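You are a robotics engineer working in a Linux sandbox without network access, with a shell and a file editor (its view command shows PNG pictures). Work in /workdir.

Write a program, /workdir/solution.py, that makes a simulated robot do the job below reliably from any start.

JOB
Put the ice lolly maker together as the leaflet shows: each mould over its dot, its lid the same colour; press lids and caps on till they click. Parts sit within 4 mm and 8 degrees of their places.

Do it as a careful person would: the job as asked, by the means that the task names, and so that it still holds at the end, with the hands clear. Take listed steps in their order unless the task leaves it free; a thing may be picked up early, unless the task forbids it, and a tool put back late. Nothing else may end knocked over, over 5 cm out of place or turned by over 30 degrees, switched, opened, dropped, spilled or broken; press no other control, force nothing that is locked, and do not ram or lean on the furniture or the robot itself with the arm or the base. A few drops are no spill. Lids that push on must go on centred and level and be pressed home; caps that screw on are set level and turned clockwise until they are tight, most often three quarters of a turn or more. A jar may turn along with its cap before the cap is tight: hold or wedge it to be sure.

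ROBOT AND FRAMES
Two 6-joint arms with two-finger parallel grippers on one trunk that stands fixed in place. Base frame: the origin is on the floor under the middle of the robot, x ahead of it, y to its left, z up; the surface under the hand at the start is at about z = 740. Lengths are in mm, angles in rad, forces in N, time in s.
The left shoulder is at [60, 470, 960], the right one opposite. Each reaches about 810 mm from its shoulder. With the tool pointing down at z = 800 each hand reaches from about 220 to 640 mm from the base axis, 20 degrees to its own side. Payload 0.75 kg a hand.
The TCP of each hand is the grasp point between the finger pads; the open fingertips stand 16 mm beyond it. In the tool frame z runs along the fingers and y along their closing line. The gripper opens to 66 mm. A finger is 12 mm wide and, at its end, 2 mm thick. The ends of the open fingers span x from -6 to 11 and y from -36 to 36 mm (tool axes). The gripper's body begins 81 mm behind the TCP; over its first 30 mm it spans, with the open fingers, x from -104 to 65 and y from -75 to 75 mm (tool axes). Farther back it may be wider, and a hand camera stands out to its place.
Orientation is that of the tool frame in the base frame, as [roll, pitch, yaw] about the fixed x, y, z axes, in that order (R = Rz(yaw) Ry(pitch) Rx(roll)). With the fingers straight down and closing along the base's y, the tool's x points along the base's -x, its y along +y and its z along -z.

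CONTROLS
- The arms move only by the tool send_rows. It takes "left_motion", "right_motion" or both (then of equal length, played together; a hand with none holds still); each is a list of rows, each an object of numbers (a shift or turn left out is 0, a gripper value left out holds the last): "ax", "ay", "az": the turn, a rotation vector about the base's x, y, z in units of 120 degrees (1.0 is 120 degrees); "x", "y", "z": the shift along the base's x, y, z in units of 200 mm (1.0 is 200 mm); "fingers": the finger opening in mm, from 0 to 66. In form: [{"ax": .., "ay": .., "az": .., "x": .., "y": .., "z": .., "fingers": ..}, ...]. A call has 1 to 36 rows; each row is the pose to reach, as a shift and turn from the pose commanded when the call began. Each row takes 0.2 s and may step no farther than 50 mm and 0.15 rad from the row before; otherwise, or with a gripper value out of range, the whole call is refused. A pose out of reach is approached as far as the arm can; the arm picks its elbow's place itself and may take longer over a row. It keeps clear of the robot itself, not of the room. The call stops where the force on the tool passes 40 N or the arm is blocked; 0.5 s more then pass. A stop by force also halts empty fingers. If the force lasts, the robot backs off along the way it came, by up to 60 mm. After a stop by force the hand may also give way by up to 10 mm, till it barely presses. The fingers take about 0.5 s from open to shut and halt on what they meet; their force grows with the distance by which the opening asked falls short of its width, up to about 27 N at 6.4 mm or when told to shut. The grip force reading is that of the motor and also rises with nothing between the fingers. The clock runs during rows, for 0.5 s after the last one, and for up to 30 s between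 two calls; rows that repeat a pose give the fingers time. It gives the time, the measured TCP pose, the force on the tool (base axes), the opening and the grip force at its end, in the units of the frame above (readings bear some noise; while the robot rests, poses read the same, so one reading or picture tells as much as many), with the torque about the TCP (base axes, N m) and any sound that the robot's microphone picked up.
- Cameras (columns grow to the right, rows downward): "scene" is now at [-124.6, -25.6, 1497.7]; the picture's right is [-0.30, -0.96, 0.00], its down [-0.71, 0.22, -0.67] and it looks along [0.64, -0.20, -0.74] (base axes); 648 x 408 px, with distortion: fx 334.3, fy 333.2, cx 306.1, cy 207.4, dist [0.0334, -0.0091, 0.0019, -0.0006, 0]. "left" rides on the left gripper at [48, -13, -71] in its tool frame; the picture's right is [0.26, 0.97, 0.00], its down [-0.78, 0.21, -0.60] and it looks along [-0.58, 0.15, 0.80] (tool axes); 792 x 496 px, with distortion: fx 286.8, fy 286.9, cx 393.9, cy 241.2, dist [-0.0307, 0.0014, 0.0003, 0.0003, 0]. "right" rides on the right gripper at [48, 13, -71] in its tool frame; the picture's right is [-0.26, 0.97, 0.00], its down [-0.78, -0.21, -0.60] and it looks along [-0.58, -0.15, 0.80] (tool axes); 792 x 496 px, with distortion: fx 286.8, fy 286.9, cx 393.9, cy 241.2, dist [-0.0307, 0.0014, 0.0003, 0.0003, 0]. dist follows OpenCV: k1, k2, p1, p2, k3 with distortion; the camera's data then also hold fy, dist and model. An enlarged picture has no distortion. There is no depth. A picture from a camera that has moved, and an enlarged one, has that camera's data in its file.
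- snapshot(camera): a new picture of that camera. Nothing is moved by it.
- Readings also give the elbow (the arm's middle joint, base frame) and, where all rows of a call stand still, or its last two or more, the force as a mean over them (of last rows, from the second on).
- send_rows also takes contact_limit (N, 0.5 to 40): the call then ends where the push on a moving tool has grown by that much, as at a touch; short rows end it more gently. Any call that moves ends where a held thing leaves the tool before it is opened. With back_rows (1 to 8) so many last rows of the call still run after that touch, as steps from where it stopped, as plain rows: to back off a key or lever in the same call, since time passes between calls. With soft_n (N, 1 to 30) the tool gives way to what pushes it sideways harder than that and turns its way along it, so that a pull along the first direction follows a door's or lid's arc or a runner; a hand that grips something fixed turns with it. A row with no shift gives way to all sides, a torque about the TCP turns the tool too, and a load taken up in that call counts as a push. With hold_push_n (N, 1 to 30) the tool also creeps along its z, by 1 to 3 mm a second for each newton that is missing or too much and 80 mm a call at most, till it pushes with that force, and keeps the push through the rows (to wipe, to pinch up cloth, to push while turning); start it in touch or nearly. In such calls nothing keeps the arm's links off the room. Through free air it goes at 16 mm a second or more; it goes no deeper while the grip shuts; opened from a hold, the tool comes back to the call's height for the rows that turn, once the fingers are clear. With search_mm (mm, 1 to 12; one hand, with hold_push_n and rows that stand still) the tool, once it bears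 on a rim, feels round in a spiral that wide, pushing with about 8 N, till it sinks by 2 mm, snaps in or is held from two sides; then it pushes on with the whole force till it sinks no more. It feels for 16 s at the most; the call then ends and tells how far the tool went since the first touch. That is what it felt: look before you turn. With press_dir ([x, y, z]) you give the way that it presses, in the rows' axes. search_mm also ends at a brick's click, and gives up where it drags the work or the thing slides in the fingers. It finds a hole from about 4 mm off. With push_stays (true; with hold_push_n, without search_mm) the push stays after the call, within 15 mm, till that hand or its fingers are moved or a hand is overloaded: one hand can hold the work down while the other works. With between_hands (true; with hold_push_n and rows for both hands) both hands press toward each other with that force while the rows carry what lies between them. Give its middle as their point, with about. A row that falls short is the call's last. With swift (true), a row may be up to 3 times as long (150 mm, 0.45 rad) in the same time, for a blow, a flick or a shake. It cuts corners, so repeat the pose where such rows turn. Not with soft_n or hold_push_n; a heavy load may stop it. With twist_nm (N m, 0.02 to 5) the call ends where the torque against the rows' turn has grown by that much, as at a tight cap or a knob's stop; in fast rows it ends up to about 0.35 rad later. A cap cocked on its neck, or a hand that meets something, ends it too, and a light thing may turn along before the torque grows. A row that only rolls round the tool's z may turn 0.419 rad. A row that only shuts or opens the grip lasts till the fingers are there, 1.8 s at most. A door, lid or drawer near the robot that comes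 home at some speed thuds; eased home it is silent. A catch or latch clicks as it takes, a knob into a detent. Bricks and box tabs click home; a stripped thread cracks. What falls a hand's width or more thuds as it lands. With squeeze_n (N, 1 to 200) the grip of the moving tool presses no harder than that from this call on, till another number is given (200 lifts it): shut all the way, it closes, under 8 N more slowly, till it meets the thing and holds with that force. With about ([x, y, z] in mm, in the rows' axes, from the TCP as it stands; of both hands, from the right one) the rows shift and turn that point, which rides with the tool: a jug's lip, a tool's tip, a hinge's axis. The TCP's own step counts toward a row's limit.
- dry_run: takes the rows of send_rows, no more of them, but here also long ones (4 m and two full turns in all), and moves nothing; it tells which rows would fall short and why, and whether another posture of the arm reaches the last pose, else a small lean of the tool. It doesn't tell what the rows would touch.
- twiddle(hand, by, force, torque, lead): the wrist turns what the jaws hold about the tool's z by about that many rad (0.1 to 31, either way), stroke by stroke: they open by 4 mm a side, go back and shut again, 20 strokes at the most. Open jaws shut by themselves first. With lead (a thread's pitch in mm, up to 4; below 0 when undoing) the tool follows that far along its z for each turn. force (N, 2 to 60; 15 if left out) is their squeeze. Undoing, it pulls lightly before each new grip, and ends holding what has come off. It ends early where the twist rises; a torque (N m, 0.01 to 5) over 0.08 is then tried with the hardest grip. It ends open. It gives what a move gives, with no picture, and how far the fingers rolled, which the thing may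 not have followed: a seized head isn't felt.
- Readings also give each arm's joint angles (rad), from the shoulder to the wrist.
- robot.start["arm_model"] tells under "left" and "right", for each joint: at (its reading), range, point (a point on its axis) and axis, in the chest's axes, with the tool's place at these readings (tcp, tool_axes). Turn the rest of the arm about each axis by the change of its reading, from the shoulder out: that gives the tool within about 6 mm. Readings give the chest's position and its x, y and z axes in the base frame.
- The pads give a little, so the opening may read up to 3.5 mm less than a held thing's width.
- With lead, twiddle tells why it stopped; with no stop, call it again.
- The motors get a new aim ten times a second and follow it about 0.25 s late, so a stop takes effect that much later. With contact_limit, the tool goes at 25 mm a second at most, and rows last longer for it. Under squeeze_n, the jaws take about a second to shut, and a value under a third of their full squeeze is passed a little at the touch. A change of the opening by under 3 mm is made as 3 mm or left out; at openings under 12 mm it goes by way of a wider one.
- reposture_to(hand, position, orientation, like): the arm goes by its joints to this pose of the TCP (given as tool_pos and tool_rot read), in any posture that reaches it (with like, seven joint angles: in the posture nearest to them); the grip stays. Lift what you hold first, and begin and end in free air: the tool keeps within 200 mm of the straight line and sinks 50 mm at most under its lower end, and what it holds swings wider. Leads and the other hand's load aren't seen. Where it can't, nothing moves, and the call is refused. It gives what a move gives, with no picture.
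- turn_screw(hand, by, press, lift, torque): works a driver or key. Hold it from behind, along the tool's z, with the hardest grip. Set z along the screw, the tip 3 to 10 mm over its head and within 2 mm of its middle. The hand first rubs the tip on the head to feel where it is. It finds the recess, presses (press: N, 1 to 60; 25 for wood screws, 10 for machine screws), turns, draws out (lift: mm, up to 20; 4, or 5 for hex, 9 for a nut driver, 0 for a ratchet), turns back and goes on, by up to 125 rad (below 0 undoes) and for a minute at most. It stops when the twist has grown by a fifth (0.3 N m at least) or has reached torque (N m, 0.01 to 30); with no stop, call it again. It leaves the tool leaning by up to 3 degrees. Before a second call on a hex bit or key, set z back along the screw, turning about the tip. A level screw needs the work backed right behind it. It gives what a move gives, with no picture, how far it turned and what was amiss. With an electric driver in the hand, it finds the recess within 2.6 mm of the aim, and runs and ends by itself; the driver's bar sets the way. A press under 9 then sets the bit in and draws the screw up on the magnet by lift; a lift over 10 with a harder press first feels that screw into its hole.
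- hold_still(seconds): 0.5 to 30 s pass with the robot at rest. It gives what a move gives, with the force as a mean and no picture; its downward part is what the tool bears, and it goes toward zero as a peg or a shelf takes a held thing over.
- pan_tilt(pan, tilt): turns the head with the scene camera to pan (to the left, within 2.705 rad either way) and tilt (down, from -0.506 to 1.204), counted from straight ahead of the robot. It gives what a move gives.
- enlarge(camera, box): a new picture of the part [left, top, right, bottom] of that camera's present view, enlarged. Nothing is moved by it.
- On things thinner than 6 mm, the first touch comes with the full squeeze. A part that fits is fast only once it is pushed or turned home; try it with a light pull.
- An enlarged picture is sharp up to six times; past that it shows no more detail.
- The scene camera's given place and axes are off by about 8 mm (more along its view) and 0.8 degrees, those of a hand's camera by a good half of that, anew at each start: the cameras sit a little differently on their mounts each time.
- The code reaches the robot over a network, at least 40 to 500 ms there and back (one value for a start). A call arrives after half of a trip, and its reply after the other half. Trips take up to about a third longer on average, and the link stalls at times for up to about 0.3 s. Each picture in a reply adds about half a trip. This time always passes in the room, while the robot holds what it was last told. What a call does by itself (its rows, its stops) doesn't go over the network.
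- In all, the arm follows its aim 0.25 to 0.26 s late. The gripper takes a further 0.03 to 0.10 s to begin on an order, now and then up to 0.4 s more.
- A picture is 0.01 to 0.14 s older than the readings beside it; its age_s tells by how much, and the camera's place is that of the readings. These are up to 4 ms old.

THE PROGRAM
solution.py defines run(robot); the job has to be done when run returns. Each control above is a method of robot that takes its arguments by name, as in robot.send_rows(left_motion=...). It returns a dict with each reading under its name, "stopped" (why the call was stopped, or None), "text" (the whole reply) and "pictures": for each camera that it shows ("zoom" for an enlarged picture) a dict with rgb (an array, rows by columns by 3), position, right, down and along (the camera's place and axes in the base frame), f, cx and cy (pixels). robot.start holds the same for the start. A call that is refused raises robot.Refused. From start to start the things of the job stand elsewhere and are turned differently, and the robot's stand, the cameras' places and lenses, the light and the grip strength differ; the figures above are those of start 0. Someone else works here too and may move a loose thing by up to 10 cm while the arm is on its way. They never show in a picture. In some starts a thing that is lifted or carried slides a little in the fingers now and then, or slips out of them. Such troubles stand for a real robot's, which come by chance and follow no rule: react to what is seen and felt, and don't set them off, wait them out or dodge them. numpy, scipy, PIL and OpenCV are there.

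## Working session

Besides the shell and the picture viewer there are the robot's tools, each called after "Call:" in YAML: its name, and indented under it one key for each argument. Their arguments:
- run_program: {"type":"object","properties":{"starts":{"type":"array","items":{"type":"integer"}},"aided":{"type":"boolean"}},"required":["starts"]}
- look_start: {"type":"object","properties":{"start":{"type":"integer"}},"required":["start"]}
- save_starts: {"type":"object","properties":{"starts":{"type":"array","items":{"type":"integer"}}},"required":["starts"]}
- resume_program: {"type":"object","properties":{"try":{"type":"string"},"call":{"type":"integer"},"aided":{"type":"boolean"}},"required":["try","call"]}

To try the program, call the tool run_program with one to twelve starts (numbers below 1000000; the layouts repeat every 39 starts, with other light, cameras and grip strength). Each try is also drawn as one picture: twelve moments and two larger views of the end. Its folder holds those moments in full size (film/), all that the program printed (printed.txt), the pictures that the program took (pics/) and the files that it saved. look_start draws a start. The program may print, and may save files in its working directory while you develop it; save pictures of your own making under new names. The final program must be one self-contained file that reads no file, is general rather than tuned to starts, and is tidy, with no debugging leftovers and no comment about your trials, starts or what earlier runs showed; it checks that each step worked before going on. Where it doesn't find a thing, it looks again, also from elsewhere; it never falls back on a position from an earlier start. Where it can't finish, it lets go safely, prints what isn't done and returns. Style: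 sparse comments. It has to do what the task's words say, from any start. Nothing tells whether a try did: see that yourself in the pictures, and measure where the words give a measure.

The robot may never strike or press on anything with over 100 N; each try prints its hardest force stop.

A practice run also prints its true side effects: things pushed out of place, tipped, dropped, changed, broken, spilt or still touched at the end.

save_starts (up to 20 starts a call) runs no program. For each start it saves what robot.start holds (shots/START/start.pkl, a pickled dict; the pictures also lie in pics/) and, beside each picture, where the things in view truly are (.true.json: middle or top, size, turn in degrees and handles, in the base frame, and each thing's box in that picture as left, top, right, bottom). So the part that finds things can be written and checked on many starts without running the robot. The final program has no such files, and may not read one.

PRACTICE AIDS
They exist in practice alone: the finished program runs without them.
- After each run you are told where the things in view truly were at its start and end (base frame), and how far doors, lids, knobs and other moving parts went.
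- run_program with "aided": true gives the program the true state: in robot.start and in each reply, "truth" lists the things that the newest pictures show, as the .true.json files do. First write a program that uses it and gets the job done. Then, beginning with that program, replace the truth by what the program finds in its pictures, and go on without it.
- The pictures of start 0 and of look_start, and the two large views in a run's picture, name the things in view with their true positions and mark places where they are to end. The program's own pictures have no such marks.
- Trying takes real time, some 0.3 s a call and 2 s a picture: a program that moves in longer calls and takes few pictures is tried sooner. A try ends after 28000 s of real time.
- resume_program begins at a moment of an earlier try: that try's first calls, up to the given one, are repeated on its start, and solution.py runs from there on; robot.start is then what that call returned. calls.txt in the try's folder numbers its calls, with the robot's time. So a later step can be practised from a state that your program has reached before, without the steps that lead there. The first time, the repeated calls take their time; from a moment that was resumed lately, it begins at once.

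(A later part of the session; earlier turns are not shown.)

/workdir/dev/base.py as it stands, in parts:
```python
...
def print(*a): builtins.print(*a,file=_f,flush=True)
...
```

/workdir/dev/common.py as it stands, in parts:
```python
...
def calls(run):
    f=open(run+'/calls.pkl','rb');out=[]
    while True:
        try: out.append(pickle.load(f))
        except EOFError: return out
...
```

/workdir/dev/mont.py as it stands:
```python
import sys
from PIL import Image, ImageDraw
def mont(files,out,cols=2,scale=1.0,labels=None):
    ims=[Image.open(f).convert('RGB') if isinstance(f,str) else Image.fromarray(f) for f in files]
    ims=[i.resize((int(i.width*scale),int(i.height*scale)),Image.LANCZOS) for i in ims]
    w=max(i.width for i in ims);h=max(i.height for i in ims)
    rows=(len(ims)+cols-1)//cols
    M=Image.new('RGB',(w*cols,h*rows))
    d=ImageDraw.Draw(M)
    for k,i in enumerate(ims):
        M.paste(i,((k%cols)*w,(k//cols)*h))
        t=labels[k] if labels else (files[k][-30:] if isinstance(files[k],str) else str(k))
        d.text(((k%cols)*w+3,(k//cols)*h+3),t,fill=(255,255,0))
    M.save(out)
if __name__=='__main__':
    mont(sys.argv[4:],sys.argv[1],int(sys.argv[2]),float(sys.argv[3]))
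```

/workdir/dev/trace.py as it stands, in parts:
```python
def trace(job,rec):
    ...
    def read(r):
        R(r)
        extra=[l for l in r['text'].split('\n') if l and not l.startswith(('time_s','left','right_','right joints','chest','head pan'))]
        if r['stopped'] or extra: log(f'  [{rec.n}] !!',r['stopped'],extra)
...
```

```bash
cd /workdir; grep -v look runs/011_start0/log.txt | sed 's/  */ /g;s/\[ /[/g;s/\. / /g;s/\.\]/]/g' | cut -c1-170
```

```text
post right [inf, 1.7] az-87 tilt27 t 53.8
 [26] settle True 2 [1.24 -0.71 -0.71] 0.3deg
 [27] settle True 1 [0.13 -0.18 1.9 ] 0.2deg
 opening 16.5 grip 26.8
 place az61 tilt25 0.2
 [43] settle True 5 [0.12 0.2 -0.88] 0.5deg
 [44] p0 tip [-0.7 0.1 13.9] rot [0.1 -0.3 0.2] F [-4.7 -8.7 5.2] slack [1 19 -5 1 -4 4] bend [-0 -0 -0] 16.5
 [45] p0 tip [0.7 2.9 14.1] rot [0.9 -0.5 -0 ] F [1.8 4 9.4] slack [-5 26 -3 5 2 -3] bend [-0 -0 -0] 16.5
 [46] p4 tip [-3.1 -3.4 0.1] rot [-0.4 0.6 -0.2] F [-1.9 -3.9 1.6] slack [-3 22 -8 -1 11 -4] bend [12 3 3] 16.5
 [47] p4 tip [-1.5 -1 -0.2] rot [0 -0.1 -0.1] F [-4.1 -5 11.8] slack [-5 33 -1 -0 -9 -6] bend [11 3 3] 16.5
 [48] p4 tip [-1.2 -0.5 -0.3] rot [0.1 -0.2 0.2] F [-0.7 0 11.3] slack [-5 32 1 6 -8 -2] bend [11 3 3] 16.5
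 [49] p8 tip [-1.1 0.4 -0.5] rot [0.6 -0.4 0.2] F [2.1 5.8 17.8] slack [-5 49 -9 4 15 -1] bend [23 7 6] 16.5
 [51] relax tip [-1 0.2 -0.3] rot [0.7 -0.3 0.4] F [4.2 8.2 6.6] slack [-2 20 -7 -3 5 6] bend [-0 -0 -0] 16.5
 [52] open tip [-0.7 0.1 -0.2] rot [0.7 -0.4 0.3] F [0.1 0.9 0.3] slack [-3 20 -6 0 4 3] bend [-0 -0 -0] 31.5
 result [-115.04 -0.09 12.54] 0.4 base [401.51 -13.98 740 ] -83.0
post right [inf, 0.0] az63 tilt0 t None
 [60] settle False 2 [1.85 -0.11 5.56] 1.1deg
 [63] settle True 3 [0.3 -0.3 -1.23] 0.8deg
 opening 16.5 grip 27.1
 place az40 tilt2 0.0
 [78] settle False 5 [1.01 2.25 2.03] 0.4deg
 [79] p0 tip [-0.5 -0.8 15.5] rot [-0.3 0.3 0.1] F [-8.3 -7.1 1 ] slack [-2 14 -1 -3 -3 4] bend [-0 -0 -0] 16.5
 [80] p0 tip [-0.7 -0.9 9 ] rot [-0.5 0.5 0.2] F [-5.4 -4.1 3.7] slack [-2 14 -1 -3 -7 6] bend [-0 -0 0] 16.5
 [81] p0 tip [0.6 0.1 4.9] rot [-0.4 0.3 0.2] F [-0.4 1.3 4.2] slack [-3 18 -0 -2 -5 5] bend [-0 -0 0] 16.5
 [82] p0 tip [0.8 0.3 1.4] rot [-0.3 0.2 0.2] F [0.4 1.2 3.7] slack [-3 22 -4 -2 -1 4] bend [-0 -0 0] 16.5
 [83] p0 tip [0.6 0.1 0.4] rot [-0.3 0.2 0.2] F [1.1 1.9 4.5] slack [-3 21 -4 -2 2 4] bend [-0 -0 0] 16.5
 [84] p0 tip [0.6 -0.2 -0.3] rot [-0.3 0.2 0.2] F [4.3 5 6.1] slack [-2 19 -4 -2 5 5] bend [-0 -0 0] 16.5
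 [85] p0 tip [0.6 -0.3 -0.3] rot [-0.4 0.2 0.3] F [1.3 1.7 3.4] slack [-3 19 -2 -1 5 6] bend [-0 -0 0] 16.5
 [86] p4 tip [0.5 -0.3 -0.3] rot [-0.3 0.3 0.1] F [2 2.6 6.4] slack [-2 27 2 4 3 4] bend [9 2 -0] 16.5
 [87] p8 tip [0.4 -0.4 -0.3] rot [-0.3 0.3 0.1] F [3.3 2.7 13.1] slack [4 36 4 2 4 5] bend [17 5 -0] 16.5
 [89] relax tip [-1.2 -1.4 -0.5] rot [-0.5 0.5 0.1] F [3.1 1.8 3.3] slack [1 18 -3 3 -3 -2] bend [-0 -0 0] 16.5
 [90] open tip [-1.3 -1.6 -0.6] rot [-0.5 0.5 0.1] F [5.8 4.7 -0.1] slack [1 18 -4 3 -2 -2] bend [-0 -0 0] 31.5
 result [115.58 0.35 12.53] 0.8 base [401.6 -13.84 740.05] -82.8
plate left [2.2, 3.2] az-85 tilt18 t None
 [100] settle False 2 [0.22 2.77 -4.45] 0.6deg
 [103] settle False 3 [2.12 -2.39 6.73] 1.7deg
 opening 55.3 grip 27.3
 place az-82 tilt19 0.1
 [118] settle False 5 [0.33 0.79 -1.42] 0.5deg
 [119] p0 tip [-1.8 -1 14 ] rot [-0.5 -0.5 0 ] F [0.8 -0.7 3.1] slack [-1 20 -11 3 5 1] bend [-0 -0 -0] 55.3
 [120] p0 tip [0 0.3 9.3] rot [-0.7 -0.6 0.3] F [-1 -1.1 2.9] slack [-4 21 -15 1 8 -2] bend [-0 -0 -0] 55.3
 [121] p0 tip [-0.1 0.1 4.6] rot [-0.8 -0.4 0.1] F [1.7 -1.3 4.1] slack [-3 16 -6 -5 -4 3] bend [-0 -0 -0] 55.3
 [122] p0 tip [-0.4 0.6 0.2] rot [-0.7 -0.5 0.2] F [1 0.5 5.4] slack [4 20 -10 -4 0 3] bend [-0 -0 -0] 55.3
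 [123] p0 tip [0.9 -1.6 0.6] rot [-0.9 -1.1 0.3] F [3.4 -3 6.3] slack [1 16 -1 3 -0 -2] bend [-0 -0 -0] 55.3
 [124] p4 tip [-0.7 0.4 -0.1] rot [-0.6 -0.6 0.2] F [1.5 -1 10.3] slack [-5 30 -2 1 11 -6] bend [10 3 3] 55.3
 [125] p4 tip [-0 0 0.2] rot [-0.9 -0.6 0.1] F [0.1 -0.2 10.4] slack [-3 28 1 -4 -4 1] bend [10 3 3] 55.3
 [126] p8 tip [-0.3 0.2 -0.5] rot [-0.6 -0.8 0.1] F [-3.4 5 14.8] slack [2 38 5 -9 1 2] bend [21 7 6] 55.3
 [127] p8 tip [-0.2 0.1 -0.4] rot [-0.6 -0.8 0.1] F [-1.1 1.5 14.7] slack [-5 38 7 -2 -2 1] bend [21 7 6] 55.3
 [129] relax tip [-0.1 -0.3 0.7] rot [-0.9 -0.8 0.3] F [-0.1 -1 4 ] slack [-4 22 -10 1 2 0] bend [-0 -0 -0] 55.3
 [130] open tip [1 0.1 0.7] rot [-1.2 -0.8 0.2] F [1.3 -1.4 2.9] slack [0 21 -10 -6 5 9] bend [-0 -0 -0] 65.9
 result [0 0.01 84.22] 0.4 base [401.28 -13.12 740.01] -82.8
cap left [0.9, 1.8] az-0 tilt9 t None
 [137] settle True 1 [0.95 0.35 -0.99] 0.6deg
 [140] settle False 3 [1.24 -0.09 0.36] 0.8deg
 opening 20.7 grip 27.1
 place az-40 tilt9 0.0
 [154] settle True 4 [0.36 -0.18 0.56] 0.9deg
 [155] p0 tip [0.3 0.8 7.6] rot [-0.2 -0.2 -0 ] F [-0.2 -0.4 3.9] slack [-2 12 -0 -1 -6 -1] bend [-0 -0 -0] 20.7
 [156] p0 tip [-0 1 0.9] rot [0 -0.1 -0.3] F [0.3 -0.8 4.6] slack [4 13 -4 -1 -1 4] bend [-0 -0 -0] 20.7
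 [157] p0 tip [0.7 0.2 0.8] rot [-0.3 -0.3 -0.3] F [1.3 0.7 6.8] slack [5 19 -4 -2 -2 9] bend [-0 -0 -0] 20.7
 [158] p4 tip [0.4 0.4 0.5] rot [-0.2 -0.2 -0.3] F [-5.3 6.2 9.6] slack [5 27 1 -2 -3 10] bend [9 3 1] 20.7
 [159] !! None ['heard: snap']
 [159] p8 tip [0.9 -0 -0.7] rot [-0.3 -0.3 -0.3] F [-4.7 6.7 14.7] slack [5 32 4 -2 1 10] bend [17 5 2] 20.7
 [160] p8 tip [1 -0 -0.7] rot [-0.3 -0.3 -0.3] F [-3 3.4 14.9] slack [5 34 5 -2 0 10] bend [17 5 2] 20.7
 [161] p12 tip [1 -0 -0.9] rot [-0.3 -0.3 -0.3] F [-3.8 5.1 17.9] slack [5 42 8 -1 2 10] bend [26 8 3] 20.7
 [162] p16 tip [1.4 0.3 -1.2] rot [-0.2 -0.4 -0.4] F [-0.7 1 22.7] slack [5 50 11 2 3 10] bend [34 10 4] 20.7
 [163] p20 tip [-0.9 1.6 -4.3] rot [0.4 0.3 -0.1] F [-3 4.1 23.5] slack [4 53 14 4 2 6] bend [43 13 5] 20.7
 [164] p20 tip [-0.2 0.8 -5 ] rot [0 0.1 -0.1] F [-3.6 4.7 26.9] slack [5 60 11 2 0 7] bend [43 13 5] 20.7
 [165] p20 tip [-0.1 0.8 -5 ] rot [0 0.1 -0.1] F [-4.9 5.4 27.9] slack [5 60 12 -5 -4 7] bend [43 13 5] 20.7
 [166] p24 tip [1 0.2 -5.1] rot [-0.1 -0.2 -0.1] F [-4.7 6.2 31.5] slack [5 68 16 -1 2 5] bend [51 16 6] 20.7
 [167] p28 tip [1.3 0.3 -5.2] rot [0 -0.3 -0.1] F [-1.2 3.3 36.2] slack [4 76 19 2 3 0] bend [60 18 7] 20.7
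 [168] !! stopped in row 2 (left hand): the force on the tool passed its limit at 40 N (the readings are from after the stop); the commanded pose is now the measured one 
 [168] p32 tip [1.4 0.5 -4.3] rot [-0.1 -0.3 -0.1] F [1.4 -0.9 5.2] slack [0 0 0 0 0 0] bend [0 0 0] 20.7
 [170] !! None ['stops so far: 1, the hardest at 40 N']
 [170] relax tip [1.8 1.1 -2.8] rot [4.3 3.5 -0.1] F [0.6 -1.1 4.1] slack [-1 3 -5 2 2 -3] bend [-0 -0 -0] 20.7
 [171] !! None ['stops so far: 1, the hardest at 40 N']
 [171] open tip [2.1 0.7 -2.4] rot [4.2 3.4 -0.1] F [1.5 -1.9 2.7] slack [-1 4 -6 3 5 -4] bend [-0 -0 -0] 35.5
 [172] !! None ['stops so far: 1, the hardest at 40 N']
 result [-0.04 0.12 79.55] 0.6 base [401.06 -15.45 740 ] -83.3
cap right [2.8, 1.5] az70 tilt18 t None
 [174] !! None ['stops so far: 1, the hardest at 40 N']
 [175] !! None ['stops so far: 1, the hardest at 40 N']
 [176] !! None ['stops so far: 1, the hardest at 40 N']
 [178] !! None ['stops so far: 1, the hardest at 40 N']
 [180] !! None ['stops so far: 1, the hardest at 40 N']
 [181] !! None ['stops so far: 1, the hardest at 40 N']
 [181] settle False 2 [-1.92 -2.24 -1.5 ] 0.7deg
 [182] !! None ['stops so far: 1, the hardest at 40 N']
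 [183] !! None ['stops so far: 1, the hardest at 40 N']
 [184] !! None ['stops so far: 1, the hardest at 40 N']
 [184] settle True 3 [-0.63 0.61 -0.69] 0.3deg
 [186] !! None ['stops so far: 1, the hardest at 40 N']
 [188] !! None ['stops so far: 1, the hardest at 40 N']
 opening 20.5 grip 27.1
 place az40 tilt18 0.0
 [189] !! None ['stops so far: 1, the hardest at 40 N']
 [192] !! None ['stops so far: 1, the hardest at 40 N']
 [195] !! None ['stops so far: 1, the hardest at 40 N']
 [196] !! None ['stops so far: 1, the hardest at 40 N']
 [197] !! None ['stops so far: 1, the hardest at 40 N']
 [198] !! None ['stops so far: 1, the hardest at 40 N']
 [199] !! None ['stops so far: 1, the hardest at 40 N']
 [199] settle False 5 [-0.54 -0.88 -1.2 ] 0.2deg
 [200] !! None ['stops so far: 1, the hardest at 40 N']
 [200] p0 tip [-0.1 -1.1 6.6] rot [-0.2 0.3 0 ] F [-2.2 -3 3.1] slack [5 17 -1 -3 -6 5] bend [-0 -0 -0] 20.5
 [201] !! None ['stops so far: 1, the hardest at 40 N']
 [201] p0 tip [0.2 0 2 ] rot [-0.2 0.3 -0.1] F [-0.5 -1.1 3.4] slack [3 17 0 -3 -3 1] bend [-0 -0 -0] 20.5
 [202] !! None ['stops so far: 1, the hardest at 40 N']
 [202] p0 tip [0.3 0.7 0.6] rot [-0 0.2 -0.1] F [0.7 0.6 5.2] slack [3 21 -3 -2 3 0] bend [-0 -0 -0] 20.5
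 [203] !! None ['stops so far: 1, the hardest at 40 N']
 [203] p0 tip [0.3 0.8 0.5] rot [-0 0.2 -0.1] F [0.5 0.7 6.5] slack [2 19 -1 -4 3 -0] bend [-0 -0 -0] 20.5
 [204] !! None ['stops so far: 1, the hardest at 40 N']
 [204] p4 tip [0.1 0.5 0.3] rot [-0.1 0.2 -0.1] F [-5.2 -4.4 9.2] slack [2 28 3 -2 3 -2] bend [9 3 2] 20.5
 [205] !! None ['stops so far: 1, the hardest at 40 N']
 [205] p8 tip [0.4 0.9 0.2] rot [-0.2 0.3 -0 ] F [-3.8 -3.2 13.4] slack [3 34 9 -2 2 2] bend [17 6 4] 20.5
 [206] !! None ['stops so far: 1, the hardest at 40 N']
 [206] p12 tip [0.4 1 0.1] rot [-0.2 0.3 -0 ] F [-1.2 -1.2 17.4] slack [2 44 10 -1 12 1] bend [26 8 6] 20.5
 [207] !! None ['stops so far: 1, the hardest at 40 N']
 [207] p16 tip [0.4 0.8 -0.2] rot [-0.2 0.3 -0 ] F [0 -1 22.8] slack [3 52 11 -0 15 1] bend [34 11 8] 20.5
 [208] !! None ['heard: snap', 'stops so far: 1, the hardest at 40 N']
 [208] p20 tip [-0 0.1 -1.3] rot [-0.4 0.4 -0.1] F [-2.4 -3.2 24.7] slack [2 59 14 4 14 -3] bend [43 14 10] 20.5
 [209] !! None ['stops so far: 1, the hardest at 40 N']
 [209] p20 tip [-0 0.1 -1.6] rot [-0.4 0.4 0 ] F [-2.5 -1.6 25.2] slack [-3 61 13 3 14 -1] bend [43 14 10] 20.5
 [210] !! None ['stops so far: 1, the hardest at 40 N']
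 [210] p24 tip [-0.5 -0.3 -4.9] rot [-0.5 0.8 0.2] F [-4.6 -2.4 26.6] slack [-0 63 18 -6 14 9] bend [51 17 12] 20.5
 [211] !! None ['stops so far: 1, the hardest at 40 N']
 [211] p24 tip [-0.3 -0.1 -4.9] rot [-0.5 0.9 0.1] F [-7 -7.3 30.7] slack [5 70 18 -9 4 11] bend [51 16 12] 20.5
 [212] !! None ['stops so far: 1, the hardest at 40 N']
 [212] p28 tip [-0.3 0.7 -5.1] rot [-0.6 0.5 -0 ] F [-5 -6.4 35 ] slack [1 78 20 5 11 -5] bend [60 19 14] 20.5
 [213] !! stopped in row 2 (right hand): the force on the tool passed its limit at 40 N (the readings are from after the stop); the commanded pose is now the measured one
 [213] p32 tip [0.7 0.6 -4.6] rot [-0.4 0.4 -0.1] F [0.6 1.6 2.7] slack [0 0 0 0 0 0] bend [0 0 0] 20.5
 [215] !! None ['stops so far: 2, the hardest at 40 N']
 [215] relax tip [1.1 1.2 -1.4] rot [-0.3 0 -0.2] F [1.6 1.9 3.2] slack [-1 -0 0 3 -3 -4] bend [-0 -0 -0] 20.5
 [216] !! None ['stops so far: 2, the hardest at 40 N']
 [216] open tip [1.3 1.3 -1.1] rot [-0.1 -0 -0.2] F [1.4 3.1 1.9] slack [0 1 -0 -0 -1 -1] bend [-0 -0 -0] 35.3
 [217] !! None ['stops so far: 2, the hardest at 40 N']
 result [-0.37 0.24 79.68] 0.3 base [401.43 -16.13 740.05] -83.2
red mould left [0.0, inf] az-30 tilt0 t None
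 [219] !! None ['stops so far: 2, the hardest at 40 N']
 [220] !! None ['stops so far: 2, the hardest at 40 N']
 [222] !! None ['stops so far: 2, the hardest at 40 N']
 [224] !! None ['stops so far: 2, the hardest at 40 N']
 [224] settle True 1 [0.09 0.54 1.11] 0.5deg
 [225] !! None ['stops so far: 2, the hardest at 40 N']
 [226] !! None ['stops so far: 2, the hardest at 40 N']
 [226] settle True 2 [0.48 -0.74 1.64] 0.9deg
 [228] !! None ['stops so far: 2, the hardest at 40 N']
 [230] !! None ['stops so far: 2, the hardest at 40 N']
 opening 32.7 grip 26.6
 place az-50 tilt1 0.0
 [231] !! None ['stops so far: 2, the hardest at 40 N']
 [234] !! None ['stops so far: 2, the hardest at 40 N']
 [237] !! None ['stops so far: 2, the hardest at 40 N']
 [238] !! None ['stops so far: 2, the hardest at 40 N']
 [239] !! None ['stops so far: 2, the hardest at 40 N']
 [240] !! None ['stops so far: 2, the hardest at 40 N']
 [241] !! None ['stops so far: 2, the hardest at 40 N']
 [241] settle False 5 [0.72 -1.31 0.09] 0.3deg
 [242] !! None ['stops so far: 2, the hardest at 40 N']
 [242] p0 tip [-0.9 0.4 70 ] rot [-0 0.1 0.3] F [-0.7 0.4 2.9] slack [-2 25 -14 0 6 -2] bend [-0 -0 0] 32.7
 [243] !! None ['stops so far: 2, the hardest at 40 N']
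 [243] p0 tip [-0 -0.4 64.2] rot [-0.1 0 0.4] F [5.2 -5.1 3.3] slack [-3 18 -13 1 6 -9] bend [-0 -0 0] 32.7
 [244] !! None ['stops so far: 2, the hardest at 40 N']
 [244] p0 tip [0.9 -1 60.7] rot [-0.3 -0.2 0.3] F [4.1 -3.8 3.2] slack [-2 23 -15 2 9 -8] bend [-0 -0 0] 32.7
 [245] !! None ['stops so far: 2, the hardest at 40 N']
 [245] p0 tip [0.8 -1.1 52.4] rot [-0.3 -0.2 0.4] F [2.4 -3.9 5.2] slack [-3 31 -22 2 13 -9] bend [-0 -0 -0] 32.7
 [246] !! None ['stops so far: 2, the hardest at 40 N']
 [246] p0 tip [1.1 -1.3 44.2] rot [-0.3 -0.2 0.3] F [2.2 -2.8 4.8] slack [-2 29 -18 1 10 -7] bend [-0 -0 -0] 32.7
 [247] !! None ['stops so far: 2, the hardest at 40 N']
 [247] p0 tip [0.7 -1.1 36.6] rot [-0.3 -0.2 0.1] F [2.1 -3 4.9] slack [-2 32 -21 1 11 -4] bend [-0 -0 -0] 32.7
 [248] !! None ['stops so far: 2, the hardest at 40 N']
 [248] p0 tip [1 -0.9 28.4] rot [-0.3 -0.2 0 ] F [1.9 -2.9 3.7] slack [-2 29 -18 1 9 -1] bend [-0 -0 -0] 32.7
 [249] !! None ['stops so far: 2, the hardest at 40 N']
 [249] p0 tip [0.8 -0.9 20.9] rot [-0.3 -0.2 0 ] F [2.7 -2.4 4.2] slack [3 30 -17 1 7 -1] bend [-0 -0 -0] 32.7
 [250] !! None ['stops so far: 2, the hardest at 40 N']
 [250] p0 tip [-0 -0.4 13.3] rot [-0.3 -0.2 -0.1] F [1.1 -0.8 4 ] slack [2 32 -22 1 8 1] bend [-0 -0 -0] 32.7
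 [251] !! None ['stops so far: 2, the hardest at 40 N']
 [251] p0 tip [-0.7 -0.1 5.8] rot [-0.5 -0.3 -0 ] F [2.2 -1.9 4.2] slack [2 33 -23 0 7 -0] bend [-0 -0 -0] 32.7
 [252] !! None ['stops so far: 2, the hardest at 40 N']
 [252] p0 tip [-1 0.2 0.3] rot [-0.6 -0.5 -0.1] F [7.7 -9.7 4.1] slack [1 23 -22 2 12 -0] bend [-0 -0 -0] 32.7
 [253] !! None ['stops so far: 2, the hardest at 40 N']
 [253] p0 tip [0 -0.5 0 ] rot [-1 -0.8 0.3] F [9.5 -10.8 6.4] slack [-3 22 -15 2 7 -6] bend [-0 -0 -0] 32.7
 [254] !! None ['stops so far: 2, the hardest at 40 N']
 [254] p4 tip [-1.6 1.9 0.1] rot [-0.1 -0.1 0.2] F [-8.4 9.3 4.6] slack [-3 38 -28 2 16 -7] bend [9 3 0] 32.7
 [255] !! None ['stops so far: 2, the hardest at 40 N']
 [255] p8 tip [0.1 -0 -0.4] rot [-0.6 -0.5 0.3] F [7.5 -8.1 13.4] slack [-3 35 -2 2 -1 -7] bend [18 5 -0] 32.7
 [256] !! None ['stops so far: 2, the hardest at 40 N']
 [256] p8 tip [0 0.1 -0.4] rot [-0.6 -0.5 0.2] F [8.4 -9.6 12.5] slack [-2 36 -1 2 1 -6] bend [18 5 0] 32.7
 [258] !! None ['stops so far: 2, the hardest at 40 N']
 [258] relax tip [-0.5 0.1 0.7] rot [-0.7 -0.7 0.1] F [9 -10.6 3.6] slack [-3 20 -12 3 4 -4] bend [-0 -0 -0] 32.7
 [259] !! None ['stops so far: 2, the hardest at 40 N']
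 [259] open tip [-1.4 1.5 -0.5] rot [-0.5 -0.6 0.1] F [4 -5.7 0.4] slack [-3 21 -17 3 5 -3] bend [-0 -0 -0] 47.7
 [260] !! None ['stops so far: 2, the hardest at 40 N']
 result [-72.18 -0.4 -62.67] 0.2 base [400.84 -15.33 740.03] -83.3
yellow mould left [0.1, 0.3] az-60 tilt9 t None
 [262] !! None ['stops so far: 2, the hardest at 40 N']
 [264] !! None ['stops so far: 2, the hardest at 40 N']
 [266] !! None ['stops so far: 2, the hardest at 40 N']
 [267] !! None ['stops so far: 2, the hardest at 40 N']
 [267] settle True 2 [0.23 -0.15 -0.31] 0.7deg
< truncated lines 202-214 >
...end [-0 -0 -0] 33.1
 [282] !! None ['stops so far: 2, the hardest at 40 N']
 [282] p0 tip [-0.5 -2.3 69.5] rot [-0.4 -0.1 0.1] F [-0.6 1.3 2 ] slack [-5 18 -3 1 7 -8] bend [-0 -0 -0] 33.1
 [283] !! None ['stops so far: 2, the hardest at 40 N']
 [283] p0 tip [-1 -0.8 66.7] rot [-0.2 0 0.1] F [2.5 -3.7 4 ] slack [-4 21 -9 1 6 -6] bend [-0 -0 -0] 33.1
 [284] !! None ['stops so far: 2, the hardest at 40 N']
 [284] p0 tip [0.5 -1.8 63.5] rot [-0.4 -0.1 0.1] F [2.4 -4.5 3.4] slack [-3 19 -9 -5 6 -4] bend [-0 -0 -0] 33.1
 [285] !! None ['stops so far: 2, the hardest at 40 N']
 [285] p0 tip [2.1 -2.9 56.5] rot [-0.5 -0.2 -0 ] F [1.9 -2.2 3.5] slack [-1 24 -10 -5 10 -1] bend [-0 -0 -0] 33.1
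 [286] !! None ['stops so far: 2, the hardest at 40 N']
 [286] p0 tip [0.8 -0.9 47.5] rot [0.3 0.3 -0.2] F [-4 5.4 1.7] slack [3 18 -4 -4 3 1] bend [-0 -0 -0] 33.1
 [287] !! None ['stops so far: 2, the hardest at 40 N']
 [287] p0 tip [-2.7 1.9 32.9] rot [0.2 0.3 0.1] F [13.4 -18.1 -1.8] slack [1 -11 -4 -2 0 0] bend [-0 -0 -0] 32.9
 [288] !! None ['stops so far: 2, the hardest at 40 N']
 [288] p0 tip [0.7 -0.8 24 ] rot [-0.4 -0.2 -0 ] F [2.4 -2.5 4.2] slack [-2 26 -16 -2 11 4] bend [-0 -0 -0] 32.9
 [289] !! None ['stops so far: 2, the hardest at 40 N']
 [289] p0 tip [0.7 -0.8 16.2] rot [-0.3 -0.2 -0.1] F [2 -2.5 3.5] slack [3 25 -14 -2 5 3] bend [-0 -0 -0] 32.9
 [290] !! None ['stops so far: 2, the hardest at 40 N']
 [290] p0 tip [0.5 -0.8 9 ] rot [-0.4 -0.2 -0.1] F [1.3 -2.7 3.8] slack [3 29 -18 -2 8 3] bend [-0 -0 -0] 32.9
 [291] !! None ['stops so far: 2, the hardest at 40 N']
 [291] p0 tip [0.3 -0.8 6.2] rot [-0.5 -0.3 -0.1] F [4.2 -4.2 3.2] slack [3 21 -13 -2 5 3] bend [-0 -0 -0] 32.9
 [292] !! None ['stops so far: 2, the hardest at 40 N']
 [292] p0 tip [-0.2 -0.6 3.2] rot [-0.5 -0.2 -0.1] F [3.6 -5.4 3.4] slack [3 21 -12 -3 3 7] bend [-0 -0 -0] 32.9
 [293] !! None ['stops so far: 2, the hardest at 40 N']
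 [293] p0 tip [1 -1 0.3] rot [-0.7 -0.6 -0.2] F [8.8 -11.8 6.3] slack [2 21 -15 -2 11 6] bend [-0 -0 -0] 32.9
 [294] !! None ['stops so far: 2, the hardest at 40 N']
 [294] p0 tip [0.8 -0.8 0.3] rot [-0.9 -0.7 -0.1] F [9.6 -13.1 5.2] slack [2 20 -13 -2 14 5] bend [-0 -0 -0] 32.9
 [295] !! None ['stops so far: 2, the hardest at 40 N']
 [295] p4 tip [0.7 -0.6 0.1] rot [-0.9 -0.7 -0.2] F [8.1 -12.3 10.4] slack [2 28 -7 -1 12 3] bend [10 3 1] 32.9
 [296] !! None ['stops so far: 2, the hardest at 40 N']
 [296] p8 tip [0.6 -0.3 -0 ] rot [-1 -0.9 -0.2] F [8.8 -12.3 12.7] slack [2 38 -5 0 13 2] bend [20 6 2] 32.9
 [298] !! None ['stops so far: 2, the hardest at 40 N']
 [298] relax tip [0.8 -1.1 0.6] rot [-1.1 -1 -0.4] F [7.6 -10.2 4.6] slack [1 23 -20 1 15 1] bend [-0 -0 -0] 32.9
 [299] !! None ['stops so far: 2, the hardest at 40 N']
 [299] open tip [-0.2 -0.9 0.1] rot [-1.1 -1 -0.4] F [4.2 -4.2 1.3] slack [-0 23 -23 1 15 -2] bend [-0 -0 -0] 47.9
 [300] !! None ['stops so far: 2, the hardest at 40 N']
 result [-23.95 -0.28 -62.9 ] 0.6 base [400.73 -15.75 740.04] -83.4
red lid right [inf, 1.2] az-70 tilt18 t None
 [302] !! None ['stops so far: 2, the hardest at 40 N']
 [303] !! None ['stops so far: 2, the hardest at 40 N']
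 [305] !! None ['stops so far: 2, the hardest at 40 N']
 [307] !! None ['stops so far: 2, the hardest at 40 N']
 [307] settle True 1 [0.73 0.47 0.09] 0.4deg
 [308] !! None ['stops so far: 2, the hardest at 40 N']
 [308] settle True 1 [-0.43 -0.29 0.92] 0.1deg
 [310] !! None ['stops so far: 2, the hardest at 40 N']
 [312] !! None ['stops so far: 2, the hardest at 40 N']
 opening 40.3 grip 27.1
 place az60 tilt17 0.0
 [313] !! None ['stops so far: 2, the hardest at 40 N']
 [314] !! None ['stops so far: 2, the hardest at 40 N']
 [317] !! None ['stops so far: 2, the hardest at 40 N']
 [320] !! None ['stops so far: 2, the hardest at 40 N']
 [321] !! None ['stops so far: 2, the hardest at 40 N']
 [321] settle True 2 [-0.59 -0.47 0.25] 0.3deg
 [322] !! None ['stops so far: 2, the hardest at 40 N']
 [322] p0 tip [-1 -1.7 6.2] rot [-0.7 0.6 -0.1] F [-2.6 -3.9 3.1] slack [-2 13 -1 0 -13 -3] bend [-0 -0 -0] 40.3
 [323] !! None ['stops so far: 2, the hardest at 40 N']
 [323] p0 tip [-0.5 -0.9 1.7] rot [-0.7 0.5 -0.1] F [-0.3 -0.4 5.4] slack [3 18 0 3 -10 -2] bend [-0 -0 -0] 40.3
 [324] !! None ['stops so far: 2, the hardest at 40 N']
 [324] p0 tip [0.3 0.3 1.2] rot [-0.3 0.2 -0 ] F [2.5 4.3 8.1] slack [3 24 -6 0 3 -1] bend [-0 -0 -0] 40.3
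 [325] !! None ['stops so far: 2, the hardest at 40 N']
 [325] p4 tip [0.3 0.1 0.9] rot [-0.4 0.3 -0 ] F [-1.5 -3.1 10.7] slack [3 30 2 0 2 -1] bend [11 3 2] 40.3
 [326] !! None ['stops so far: 2, the hardest at 40 N']
 [326] p8 tip [0.4 0.1 0.7] rot [-0.4 0.3 0.3] F [-0.5 -1.5 15.5] slack [4 40 9 -2 2 6] bend [22 6 4] 40.3
 [327] !! None ['heard: snap', 'stops so far: 2, the hardest at 40 N']
 [327] p12 tip [0.4 0.1 -0.4] rot [-0.5 0.3 0.2] F [4 6.4 20 ] slack [4 49 14 -1 2 5] bend [33 9 6] 40.3
 [328] !! None ['stops so far: 2, the hardest at 40 N']
 [328] p12 tip [0.4 0.1 -0.5] rot [-0.5 0.3 0.2] F [3.9 5.1 20.6] slack [4 51 11 -1 3 5] bend [33 9 6] 40.3
 [329] !! None ['stops so far: 2, the hardest at 40 N']
 [329] p16 tip [-0 -0.2 -1.2] rot [-0.6 0.5 0.2] F [-7.6 -12.4 20 ] slack [4 62 12 -4 5 6] bend [43 13 8] 40.3
 [330] !! None ['stops so far: 2, the hardest at 40 N']
 [330] p16 tip [-0.1 -0 -1.3] rot [-0.7 0.4 0.1] F [1.4 1 25 ] slack [3 62 13 -2 3 3] bend [43 13 8] 40.3
 [331] !! None ['stops so far: 2, the hardest at 40 N']
 [331] p20 tip [0.3 0.5 -2 ] rot [-0.6 0.2 0.1] F [4.1 4.6 27.5] slack [2 72 14 -0 12 -1] bend [54 16 10] 40.3
 [332] !! None ['stops so far: 2, the hardest at 40 N']
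 [332] p20 tip [-0.5 -0.2 -2.2] rot [-0.7 0.5 0.2] F [-4.5 -6.6 25.1] slack [-2 73 15 0 7 1] bend [54 16 10] 40.3
 [333] !! None ['stops so far: 2, the hardest at 40 N']
 [333] p24 tip [-0.3 -0.4 -5.8] rot [-0.7 0.3 0.6] F [-5 -7.6 25.7] slack [-2 83 8 -1 18 9] bend [65 19 11] 40.3
 [334] !! None ['stops so far: 2, the hardest at 40 N']
 [334] p24 tip [-0.2 0 -5.9] rot [-0.7 0.5 0.4] F [2.2 1.4 31.2] slack [-1 80 24 -2 -1 9] bend [65 19 12] 40.3
 [335] !! None ['stops so far: 2, the hardest at 40 N']
 [335] p28 tip [0.1 -0.3 -6.3] rot [-0.7 0.5 0.1] F [-7.6 -12 33.5] slack [-1 95 23 -1 12 4] bend [76 22 13] 40.3
 [336] !! None ['stops so far: 2, the hardest at 40 N']
 [336] p28 tip [-0.3 -0.1 -6.7] rot [-0.6 0.7 0.1] F [-6.2 -7.9 34.2] slack [5 95 22 -5 9 6] bend [76 22 13] 40.3
 [337] !! None ['stops so far: 2, the hardest at 40 N']
 [337] p28 tip [0.4 0.3 -7.1] rot [-0.5 0.4 0.1] F [3.1 3.8 35.4] slack [5 95 19 -7 14 5] bend [76 22 13] 40.3
 [338] !! None ['stops so far: 2, the hardest at 40 N']
 [338] p28 tip [-1.7 -1.1 -14.1] rot [-1.1 0.7 0.2] F [0.8 -1 31.2] slack [2 88 12 -4 19 4] bend [76 22 14] 40.3
 [339] !! None ['stops so far: 2, the hardest at 40 N']
 [339] p28 tip [-1.6 -0.7 -14.2] rot [-1 0.6 0.2] F [-9.8 -13.7 33.5] slack [-3 96 18 -3 2 3] bend [76 22 13] 40.3
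 [340] !! stopped in row 2 (right hand): the force on the tool passed its limit at 41 N (the readings are from after the stop); the commanded pose is now the measured one
 [340] p32 tip [-0.3 0.4 -13.5] rot [-0.6 0.3 0 ] F [1.3 1.6 3.7] slack [0 0 0 0 0 0] bend [0 0 0] 40.3
 [342] !! None ['stops so far: 3, the hardest at 41 N']
 [342] relax tip [-0.2 0.8 -13.5] rot [-0.6 0.3 -0 ] F [1 1.6 2.4] slack [-1 2 -3 2 0 -4] bend [-0 -0 -0] 40.3
 [343] !! None ['stops so far: 3, the hardest at 41 N']
 [343] open tip [-0 0.5 -11.6] rot [-0.8 0.5 0.1] F [-7.6 -13.3 -0.1] slack [-1 1 6 1 -12 -1] bend [-0 -0 -0] 54.1
 [344] !! None ['stops so far: 3, the hardest at 41 N']
 result [-0.08 0.28 78.66] 0.6 base [400.84 -16.31 740.01] -83.6
yellow lid right [inf, 1.1] az-50 tilt15 t None
 [346] !! None ['stops so far: 3, the hardest at 41 N']
 [348] !! None ['stops so far: 3, the hardest at 41 N']
 [350] !! None ['stops so far: 3, the hardest at 41 N']
 [351] !! None ['stops so far: 3, the hardest at 41 N']
 [351] settle True 2 [0.5 -0.26 0.49] 0.3deg
 [352] !! None ['stops so far: 3, the hardest at 41 N']
 [352] settle True 1 [-0.61 -0.01 -0.96] 0.2deg
 [354] !! None ['stops so far: 3, the hardest at 41 N']
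 [356] !! None ['stops so far: 3, the hardest at 41 N']
 opening 40.5 grip 26.8
 place az50 tilt14 0.0
 [357] !! None ['stops so far: 3, the hardest at 41 N']
 [360] !! None ['stops so far: 3, the hardest at 41 N']
 [363] !! None ['stops so far: 3, the hardest at 41 N']
 [364] !! None ['stops so far: 3, the hardest at 41 N']
 [365] !! None ['stops so far: 3, the hardest at 41 N']
 [366] !! None ['stops so far: 3, the hardest at 41 N']
 [367] !! None ['stops so far: 3, the hardest at 41 N']
 [367] settle False 5 [0.07 -0.52 -1.89] 0.2deg
 [368] !! None ['stops so far: 3, the hardest at 41 N']
 [368] p0 tip [0.5 1.4 6.5] rot [0.1 -0.1 0.2] F [0.3 0.7 4.4] slack [2 18 -3 -0 7 1] bend [-0 -0 -0] 40.7
 [369] !! None ['stops so far: 3, the hardest at 41 N']
 [369] p0 tip [-0.5 0.8 1.5] rot [0.1 0.1 0.1] F [-4 -5.6 2.9] slack [2 22 -11 -2 12 3] bend [-0 -0 -0] 40.5
 [370] !! None ['stops so far: 3, the hardest at 41 N']
 [370] p0 tip [0.5 0.5 1.3] rot [0.1 -0 0 ] F [1.8 4.6 5.8] slack [-2 21 -3 -2 5 1] bend [-0 -0 -0] 40.5
 [371] !! None ['stops so far: 3, the hardest at 41 N']
 [371] p4 tip [1.6 1 0.3] rot [0.3 -0.2 0 ] F [3.6 5.7 9.7] slack [-1 30 -0 -0 11 2] bend [10 3 2] 40.5
 [372] !! None ['heard: snap', 'stops so far: 3, the hardest at 41 N']
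 [372] p4 tip [1.1 0.8 -0.4] rot [0.4 -0.1 -0.2] F [5.9 9 10.4] slack [4 30 -3 -1 14 -2] bend [10 3 2] 40.7
 [373] !! None ['stops so far: 3, the hardest at 41 N']
 [373] p4 tip [1.1 0.8 -0.4] rot [0.4 -0.1 -0.2] F [6.1 8.7 10.3] slack [4 29 2 -1 9 -1] bend [10 3 2] 40.7
 [374] !! None ['stops so far: 3, the hardest at 41 N']
 [374] p8 tip [1.2 1 -0.5] rot [0.5 -0.2 -0.2] F [6.2 8.2 14.1] slack [4 40 3 0 14 -2] bend [20 6 3] 40.7
 [375] !! None ['stops so far: 3, the hardest at 41 N']
 [375] p12 tip [0.8 0.6 -0.6] rot [0.4 -0.1 -0.2] F [-4.7 -6.3 15.6] slack [4 49 7 1 12 -1] bend [31 9 5] 40.7
 [376] !! None ['stops so far: 3, the hardest at 41 N']
 [376] p16 tip [1.2 1.3 -0.8] rot [0.5 -0.2 -0.2] F [5.4 8.1 21.9] slack [4 58 13 2 14 -2] bend [41 12 7] 40.7
 [377] !! None ['stops so far: 3, the hardest at 41 N']
 [377] p20 tip [-0.3 0.3 -2.3] rot [0.1 -0.1 -0.1] F [-3 -6.4 22.1] slack [2 69 11 4 16 -3] bend [51 15 9] 40.7
 [378] !! None ['stops so far: 3, the hardest at 41 N']
 [378] p20 tip [-0.3 0.3 -2.3] rot [0.1 -0.1 -0.1] F [-3.8 -2.2 24.2] slack [-3 70 14 4 10 -5] bend [51 15 8] 40.7
 [379] !! None ['stops so far: 3, the hardest at 41 N']
 [379] p24 tip [0 0.6 -3 ] rot [0.3 -0.1 -0.1] F [0.8 2.2 29 ] slack [-2 80 14 2 18 -2] bend [61 18 10] 40.5
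 [380] !! None ['stops so far: 3, the hardest at 41 N']
 [380] p24 tip [0.3 0.5 -3.2] rot [0.2 -0.2 -0.1] F [0.4 1.9 28.2] slack [-2 79 18 5 11 -3] bend [61 18 10] 40.5
 [381] !! None ['stops so far: 3, the hardest at 41 N']
 [381] p28 tip [-2.2 -1.8 -12.2] rot [-0.3 0.4 0.2] F [-6.6 -8.1 25.5] slack [-2 81 9 1 22 4] bend [71 21 12] 40.1
 [382] !! None ['stops so far: 3, the hardest at 41 N']
 [382] p28 tip [-0.5 0.3 -12.2] rot [0.3 -0 -0.1] F [1.3 2.4 36.5] slack [-2 91 17 0 11 1] bend [71 21 11] 40.1
 [383] !! None ['stops so far: 3, the hardest at 41 N']
 [383] p32 tip [-0.2 0.4 -12.4] rot [0.3 -0 -0.1] F [-4.1 -5.5 38.6] slack [-1 99 24 1 13 1] bend [82 24 13] 40.1
 [385] !! None ['stops so far: 3, the hardest at 41 N']
 [385] relax tip [-0.1 -0.1 -11.9] rot [0.6 -0.2 -0.1] F [-4.7 -5.5 4.8] slack [-3 23 -11 -1 7 -1] bend [-0 -0 -0] 40.1
 [386] !! None ['stops so far: 3, the hardest at 41 N']
 [386] open tip [0.3 -0.2 -11.7] rot [0.5 -0.3 0 ] F [-3.3 -5.2 -0.9] slack [-2 23 -9 1 6 1] bend [-0 -0 -0] 54.1
 [387] !! None ['stops so far: 3, the hardest at 41 N']
 result [0.37 0.24 79.49] 0.8 base [400.74 -16.31 739.97] -83.4
stick right [inf, 1.2] az53 tilt24 t None
 [389] !! None ['stops so far: 3, the hardest at 41 N']
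 [391] !! None ['stops so far: 3, the hardest at 41 N']
 [393] !! None ['stops so far: 3, the hardest at 41 N']
 [394] !! None ['stops so far: 3, the hardest at 41 N']
 [394] settle True 2 [-0.61 0.52 -0.31] 0.2deg
 [395] !! None ['stops so far: 3, the hardest at 41 N']
 [395] settle True 1 [0.08 -1.06 0.5 ] 0.4deg
 [397] !! None ['stops so far: 3, the hardest at 41 N']
 [399] !! None ['stops so far: 3, the hardest at 41 N']
 opening 14.2 grip 27.1
 place az60 tilt24 0.1
 [400] !! None ['stops so far: 3, the hardest at 41 N']
 [403] !! None ['stops so far: 3, the hardest at 41 N']
 [406] !! None ['stops so far: 3, the hardest at 41 N']
 [406] settle True 1 [-0.15 -0.4 -0.55] 0.3deg
 [407] !! None ['stops so far: 3, the hardest at 41 N']
 [407] p0 tip [-0.3 -0.1 61.3] rot [-0 0.2 -0.2] F [-0.8 -1 3.5] slack [-2 21 -7 1 2 -5] bend [-0 -0 -0] 14.2
 [408] !! None ['stops so far: 3, the hardest at 41 N']
 [408] p0 tip [1 1.2 57.3] rot [0 0 -0.3] F [-3.9 -5.9 3.5] slack [-2 19 -3 4 5 -7] bend [-0 -0 -0] 14.2
 [409] !! None ['stops so far: 3, the hardest at 41 N']
 [409] p0 tip [-0.5 -0.1 51.6] rot [-0.4 0.5 -0.2] F [-0.7 -1.7 3.3] slack [-1 17 -5 -0 3 -4] bend [-0 -0 -0] 14.2
 [410] !! None ['stops so far: 3, the hardest at 41 N']
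 [410] p0 tip [-1.2 -1.2 37.8] rot [-0.2 0.4 -0.1] F [12.5 19.8 -0.2] slack [3 -21 7 -2 -9 -3] bend [-0 -0 -0] 14.2
 [411] !! None ['stops so far: 3, the hardest at 41 N']
 [411] p0 tip [-0.3 -1.4 24.1] rot [-0.8 0.3 -0 ] F [1 1.5 3.1] slack [1 21 -11 3 6 -1] bend [-0 -0 -0] 14.2
 [412] !! None ['stops so far: 3, the hardest at 41 N']
 [412] p0 tip [-1.6 -1.4 10.7] rot [-0.1 0.2 -0.1] F [11.5 19 -1 ] slack [-3 -15 -4 0 -0 -2] bend [-0 -0 -0] 14.2
 [413] !! None ['stops so far: 3, the hardest at 41 N']
 [413] p0 tip [-1.7 -1.2 -1.7] rot [-0.1 0.3 -0.3] F [0.9 2.1 4.3] slack [-2 27 -23 0 12 -6] bend [-0 -0 -0] 14.2
 [414] !! None ['stops so far: 3, the hardest at 41 N']
 [414] p0 tip [0.8 1.7 -2.2] rot [0.6 -0.1 -0.5] F [6.2 10.4 7.7] slack [-2 19 -6 -0 9 -9] bend [-0 -0 -0] 14.2
 [415] !! None ['stops so far: 3, the hardest at 41 N']
 [415] p0 tip [0.9 1.7 -2.2] rot [0.7 -0.1 -0.4] F [7.1 10.8 8.3] slack [-1 19 -6 -2 12 -7] bend [-0 -0 -0] 14.2
 [416] !! None ['stops so far: 3, the hardest at 41 N']
 [416] p4 tip [0.3 0.9 -2.2] rot [0.9 -0.3 -0.3] F [7.6 11.3 11.4] slack [3 37 -17 -5 25 -5] bend [11 3 3] 14.2
 [417] !! None ['stops so far: 3, the hardest at 41 N']
 [417] p8 tip [0.4 1.3 -2.2] rot [1.1 -0.5 -0.1] F [2.1 3.1 14.2] slack [2 43 -1 -4 18 -2] bend [22 7 6] 14.2
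 [419] !! None ['stops so far: 3, the hardest at 41 N']
 [419] relax tip [0.8 1.7 -1.6] rot [1.3 -0.8 -0.4] F [6 8.2 5.6] slack [-0 20 -8 3 9 -10] bend [-0 -0 -0] 14.2
 [420] !! None ['stops so far: 3, the hardest at 41 N']
 [420] open tip [0.4 0.8 -2.1] rot [1.1 -0.7 -0.4] F [0.2 -0.8 0.6] slack [0 21 -10 4 7 -9] bend [-0 -0 -0] 29.3
 [421] !! None ['stops so far: 3, the hardest at 41 N']
 result [0.09 -0.42 -41.55] 0.4 base [401.04 -15.85 739.97] -83.3
 [423] !! None ['stops so far: 3, the hardest at 41 N']
```

```bash
cd /workdir && sed -i "s/'chest','head pan'))\]/'chest','head pan','stops so far'))]/" dev/trace.py && ls runs/011_start0/ov | tail -3 && grep look runs/011_start0/log.txt | awk -F'|' '{print $1}' | grep -E '=(0\.[0-6]|None)' | sed 's/  */ /g;s/\[ /[/g;s/ lean/ l/g' | cut -c1-150 | head -50; python3 - <<'E'
import sys;sys.path.insert(0,'/workdir/dev')
from common import *
C=calls('/workdir/runs/011_start0');print([k for k in C[159][3] if not k.startswith(('left','right'))],C[159][3].get('heard'))
E
```

```text
0418.jpg
0422.jpg
0424.jpg
 [50] look right post=0.57 d[0. -0. 0.] l0.9 base=0.24 d[-0. -0. 0.1] l0.1 
 [56] look right post=0.45 d[1.4 1.3 0.1] l0.3 
 [58] look right post=0.47 d[0.4 0.1 0.2] l0.3 
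 [64] look right post=0.57 d[-0.1 0.3 0.1] l0.3 
 [66] look right post=0.59 d[0.3 0.4 0.2] l2.5 
 [88] look right post=0.82 d[0.1 0. -0.1] l0.3 base=0.61 d[-0.1 0.3 0.3] l0.1 
 [109] look left plate=0.98 d[0. 0.1 0.1] l0.6 post=None d[-0. -0.4 -0.2] l0.3 post=0.5 d[-0. -0.5 -0.2] l0.7 
 [112] look left plate=0.97 d[0. 0. -0.] l0.2 post=None d[-0.1 -0.1 -0.3] l0.3 post=0.58 d[-0.2 -0.1 -0.3] l0.7 
 [128] look left plate=0.7 d[0. -0. -0.1] l1.1 post=None d[0.2 -0.2 -0.2] l0.4 post=0.77 d[0.4 -0.2 -0.4] l0.7 
 [132] look left plate=0.98 d[-0.1 -0.1 0.5] l0.3 post=None d[0. -0.1 0.2] l0.4 post=0.68 d[-0.2 -0.1 0.3] l0.7 
 [136] look left cap=0.54 d[0.1 0.3 0. ] l0.0 
 [141] look left cap=0.49 d[-0.3 0.1 0.2] l0.1 
 [143] look left cap=0.31 d[-0. 0. -0.] l0.1 
 [146] look left cap=0.24 d[0. 0. -0.] l1.7 post=None d[0.2 0.7 -0.3] l0.4 
 [147] look head cap=None d[0. -0.1 -0. ] l1.7 post=0.59 d[0.1 -0. 0. ] l0.4 
 [149] look left cap=0.33 d[0. -0. 0.] l0.1 post=None d[-0.2 -0.1 -0.1] l0.4 
 [150] look head cap=None d[0. 0. -0.] l0.1 post=0.63 d[0. -0. 0.] l0.4 
 [169] look left cap=0.47 d[1. 0.2 1.4] l5.6 post=None d[0.1 0.3 0. ] l0.4 
 [173] look left cap=0.6 d[-0. 0.3 0.7] l0.5 post=None d[-0.2 0.3 0.1] l0.4 
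 [190] look right cap=0.31 d[0. 0. -0.] l0.3 post=None d[0.1 -0.9 0.2] l0.7 
 [191] look head cap=None d[0.1 -0.2 0. ] l0.3 post=0.66 d[0.1 -0.1 0.1] l0.7 
 [193] look right cap=0.32 d[-0. -0. 0.] l0.2 post=None d[-0.1 -0.2 -0. ] l0.7 
 [194] look head cap=None d[0. -0. -0.] l0.2 post=0.66 d[0. -0. 0.] l0.7 
 [214] look right cap=0.51 d[0.2 0.1 3.5] l0.1 post=0.15 d[-0.2 -0.4 0.4] l0.7 
 [218] look right cap=0.76 d[0.6 0.2 0.6] l0.4 post=None d[0.3 -0.2 -0. ] l0.7 
 [233] look head red mould=0.44 d[-0.2 -0.1 0.1] l0.8 plate=0.66 d[-0.1 -0.2 0.1] l0.0 
 [316] look head red lid=None d[0.2 0.3 -0. ] l2.1 red mould=0.95 d[0.2 0.3 0. ] l0.2 
 [319] look head red lid=None d[0. 0. -0.] l0.4 red mould=0.97 d[0. 0. 0.] l0.2 
 [341] look right red lid=None d[-0. 0. -0.] l0.7 red mould=0.13 d[0. -0.3 0.3] l0.2 
 [359] look head yellow lid=0.62 d[0.2 0.4 -0.1] l2.5 yellow mould=0.79 d[0.2 0.3 -0. ] l0.6 
 [384] look right yellow lid=None d[0. 0. 0.] l0.4 yellow mould=0.17 d[-0. -0.1 0.2] l0.6 
 [388] look right yellow lid=1.0 d[0.4 -0.5 0.5] l0.5 yellow mould=0.65 d[0.2 -0.1 -0.3] l0.6 
 [404] look right stick=0.68 d[0. -0. 0.1] l0.3 red lid=1.0 d[0.2 -0.3 0.2] l0.4 
 [418] look right stick=0.53 d[0.1 0.1 -0.2] l1.3 red lid=0.91 d[0.2 0.4 -0.7] l0.4 
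['stopped', 'text', 'time_s', 'chest position', 'chest axes', 'head pan, tilt', 'heard', 'truth', 'pictures'] snap
```

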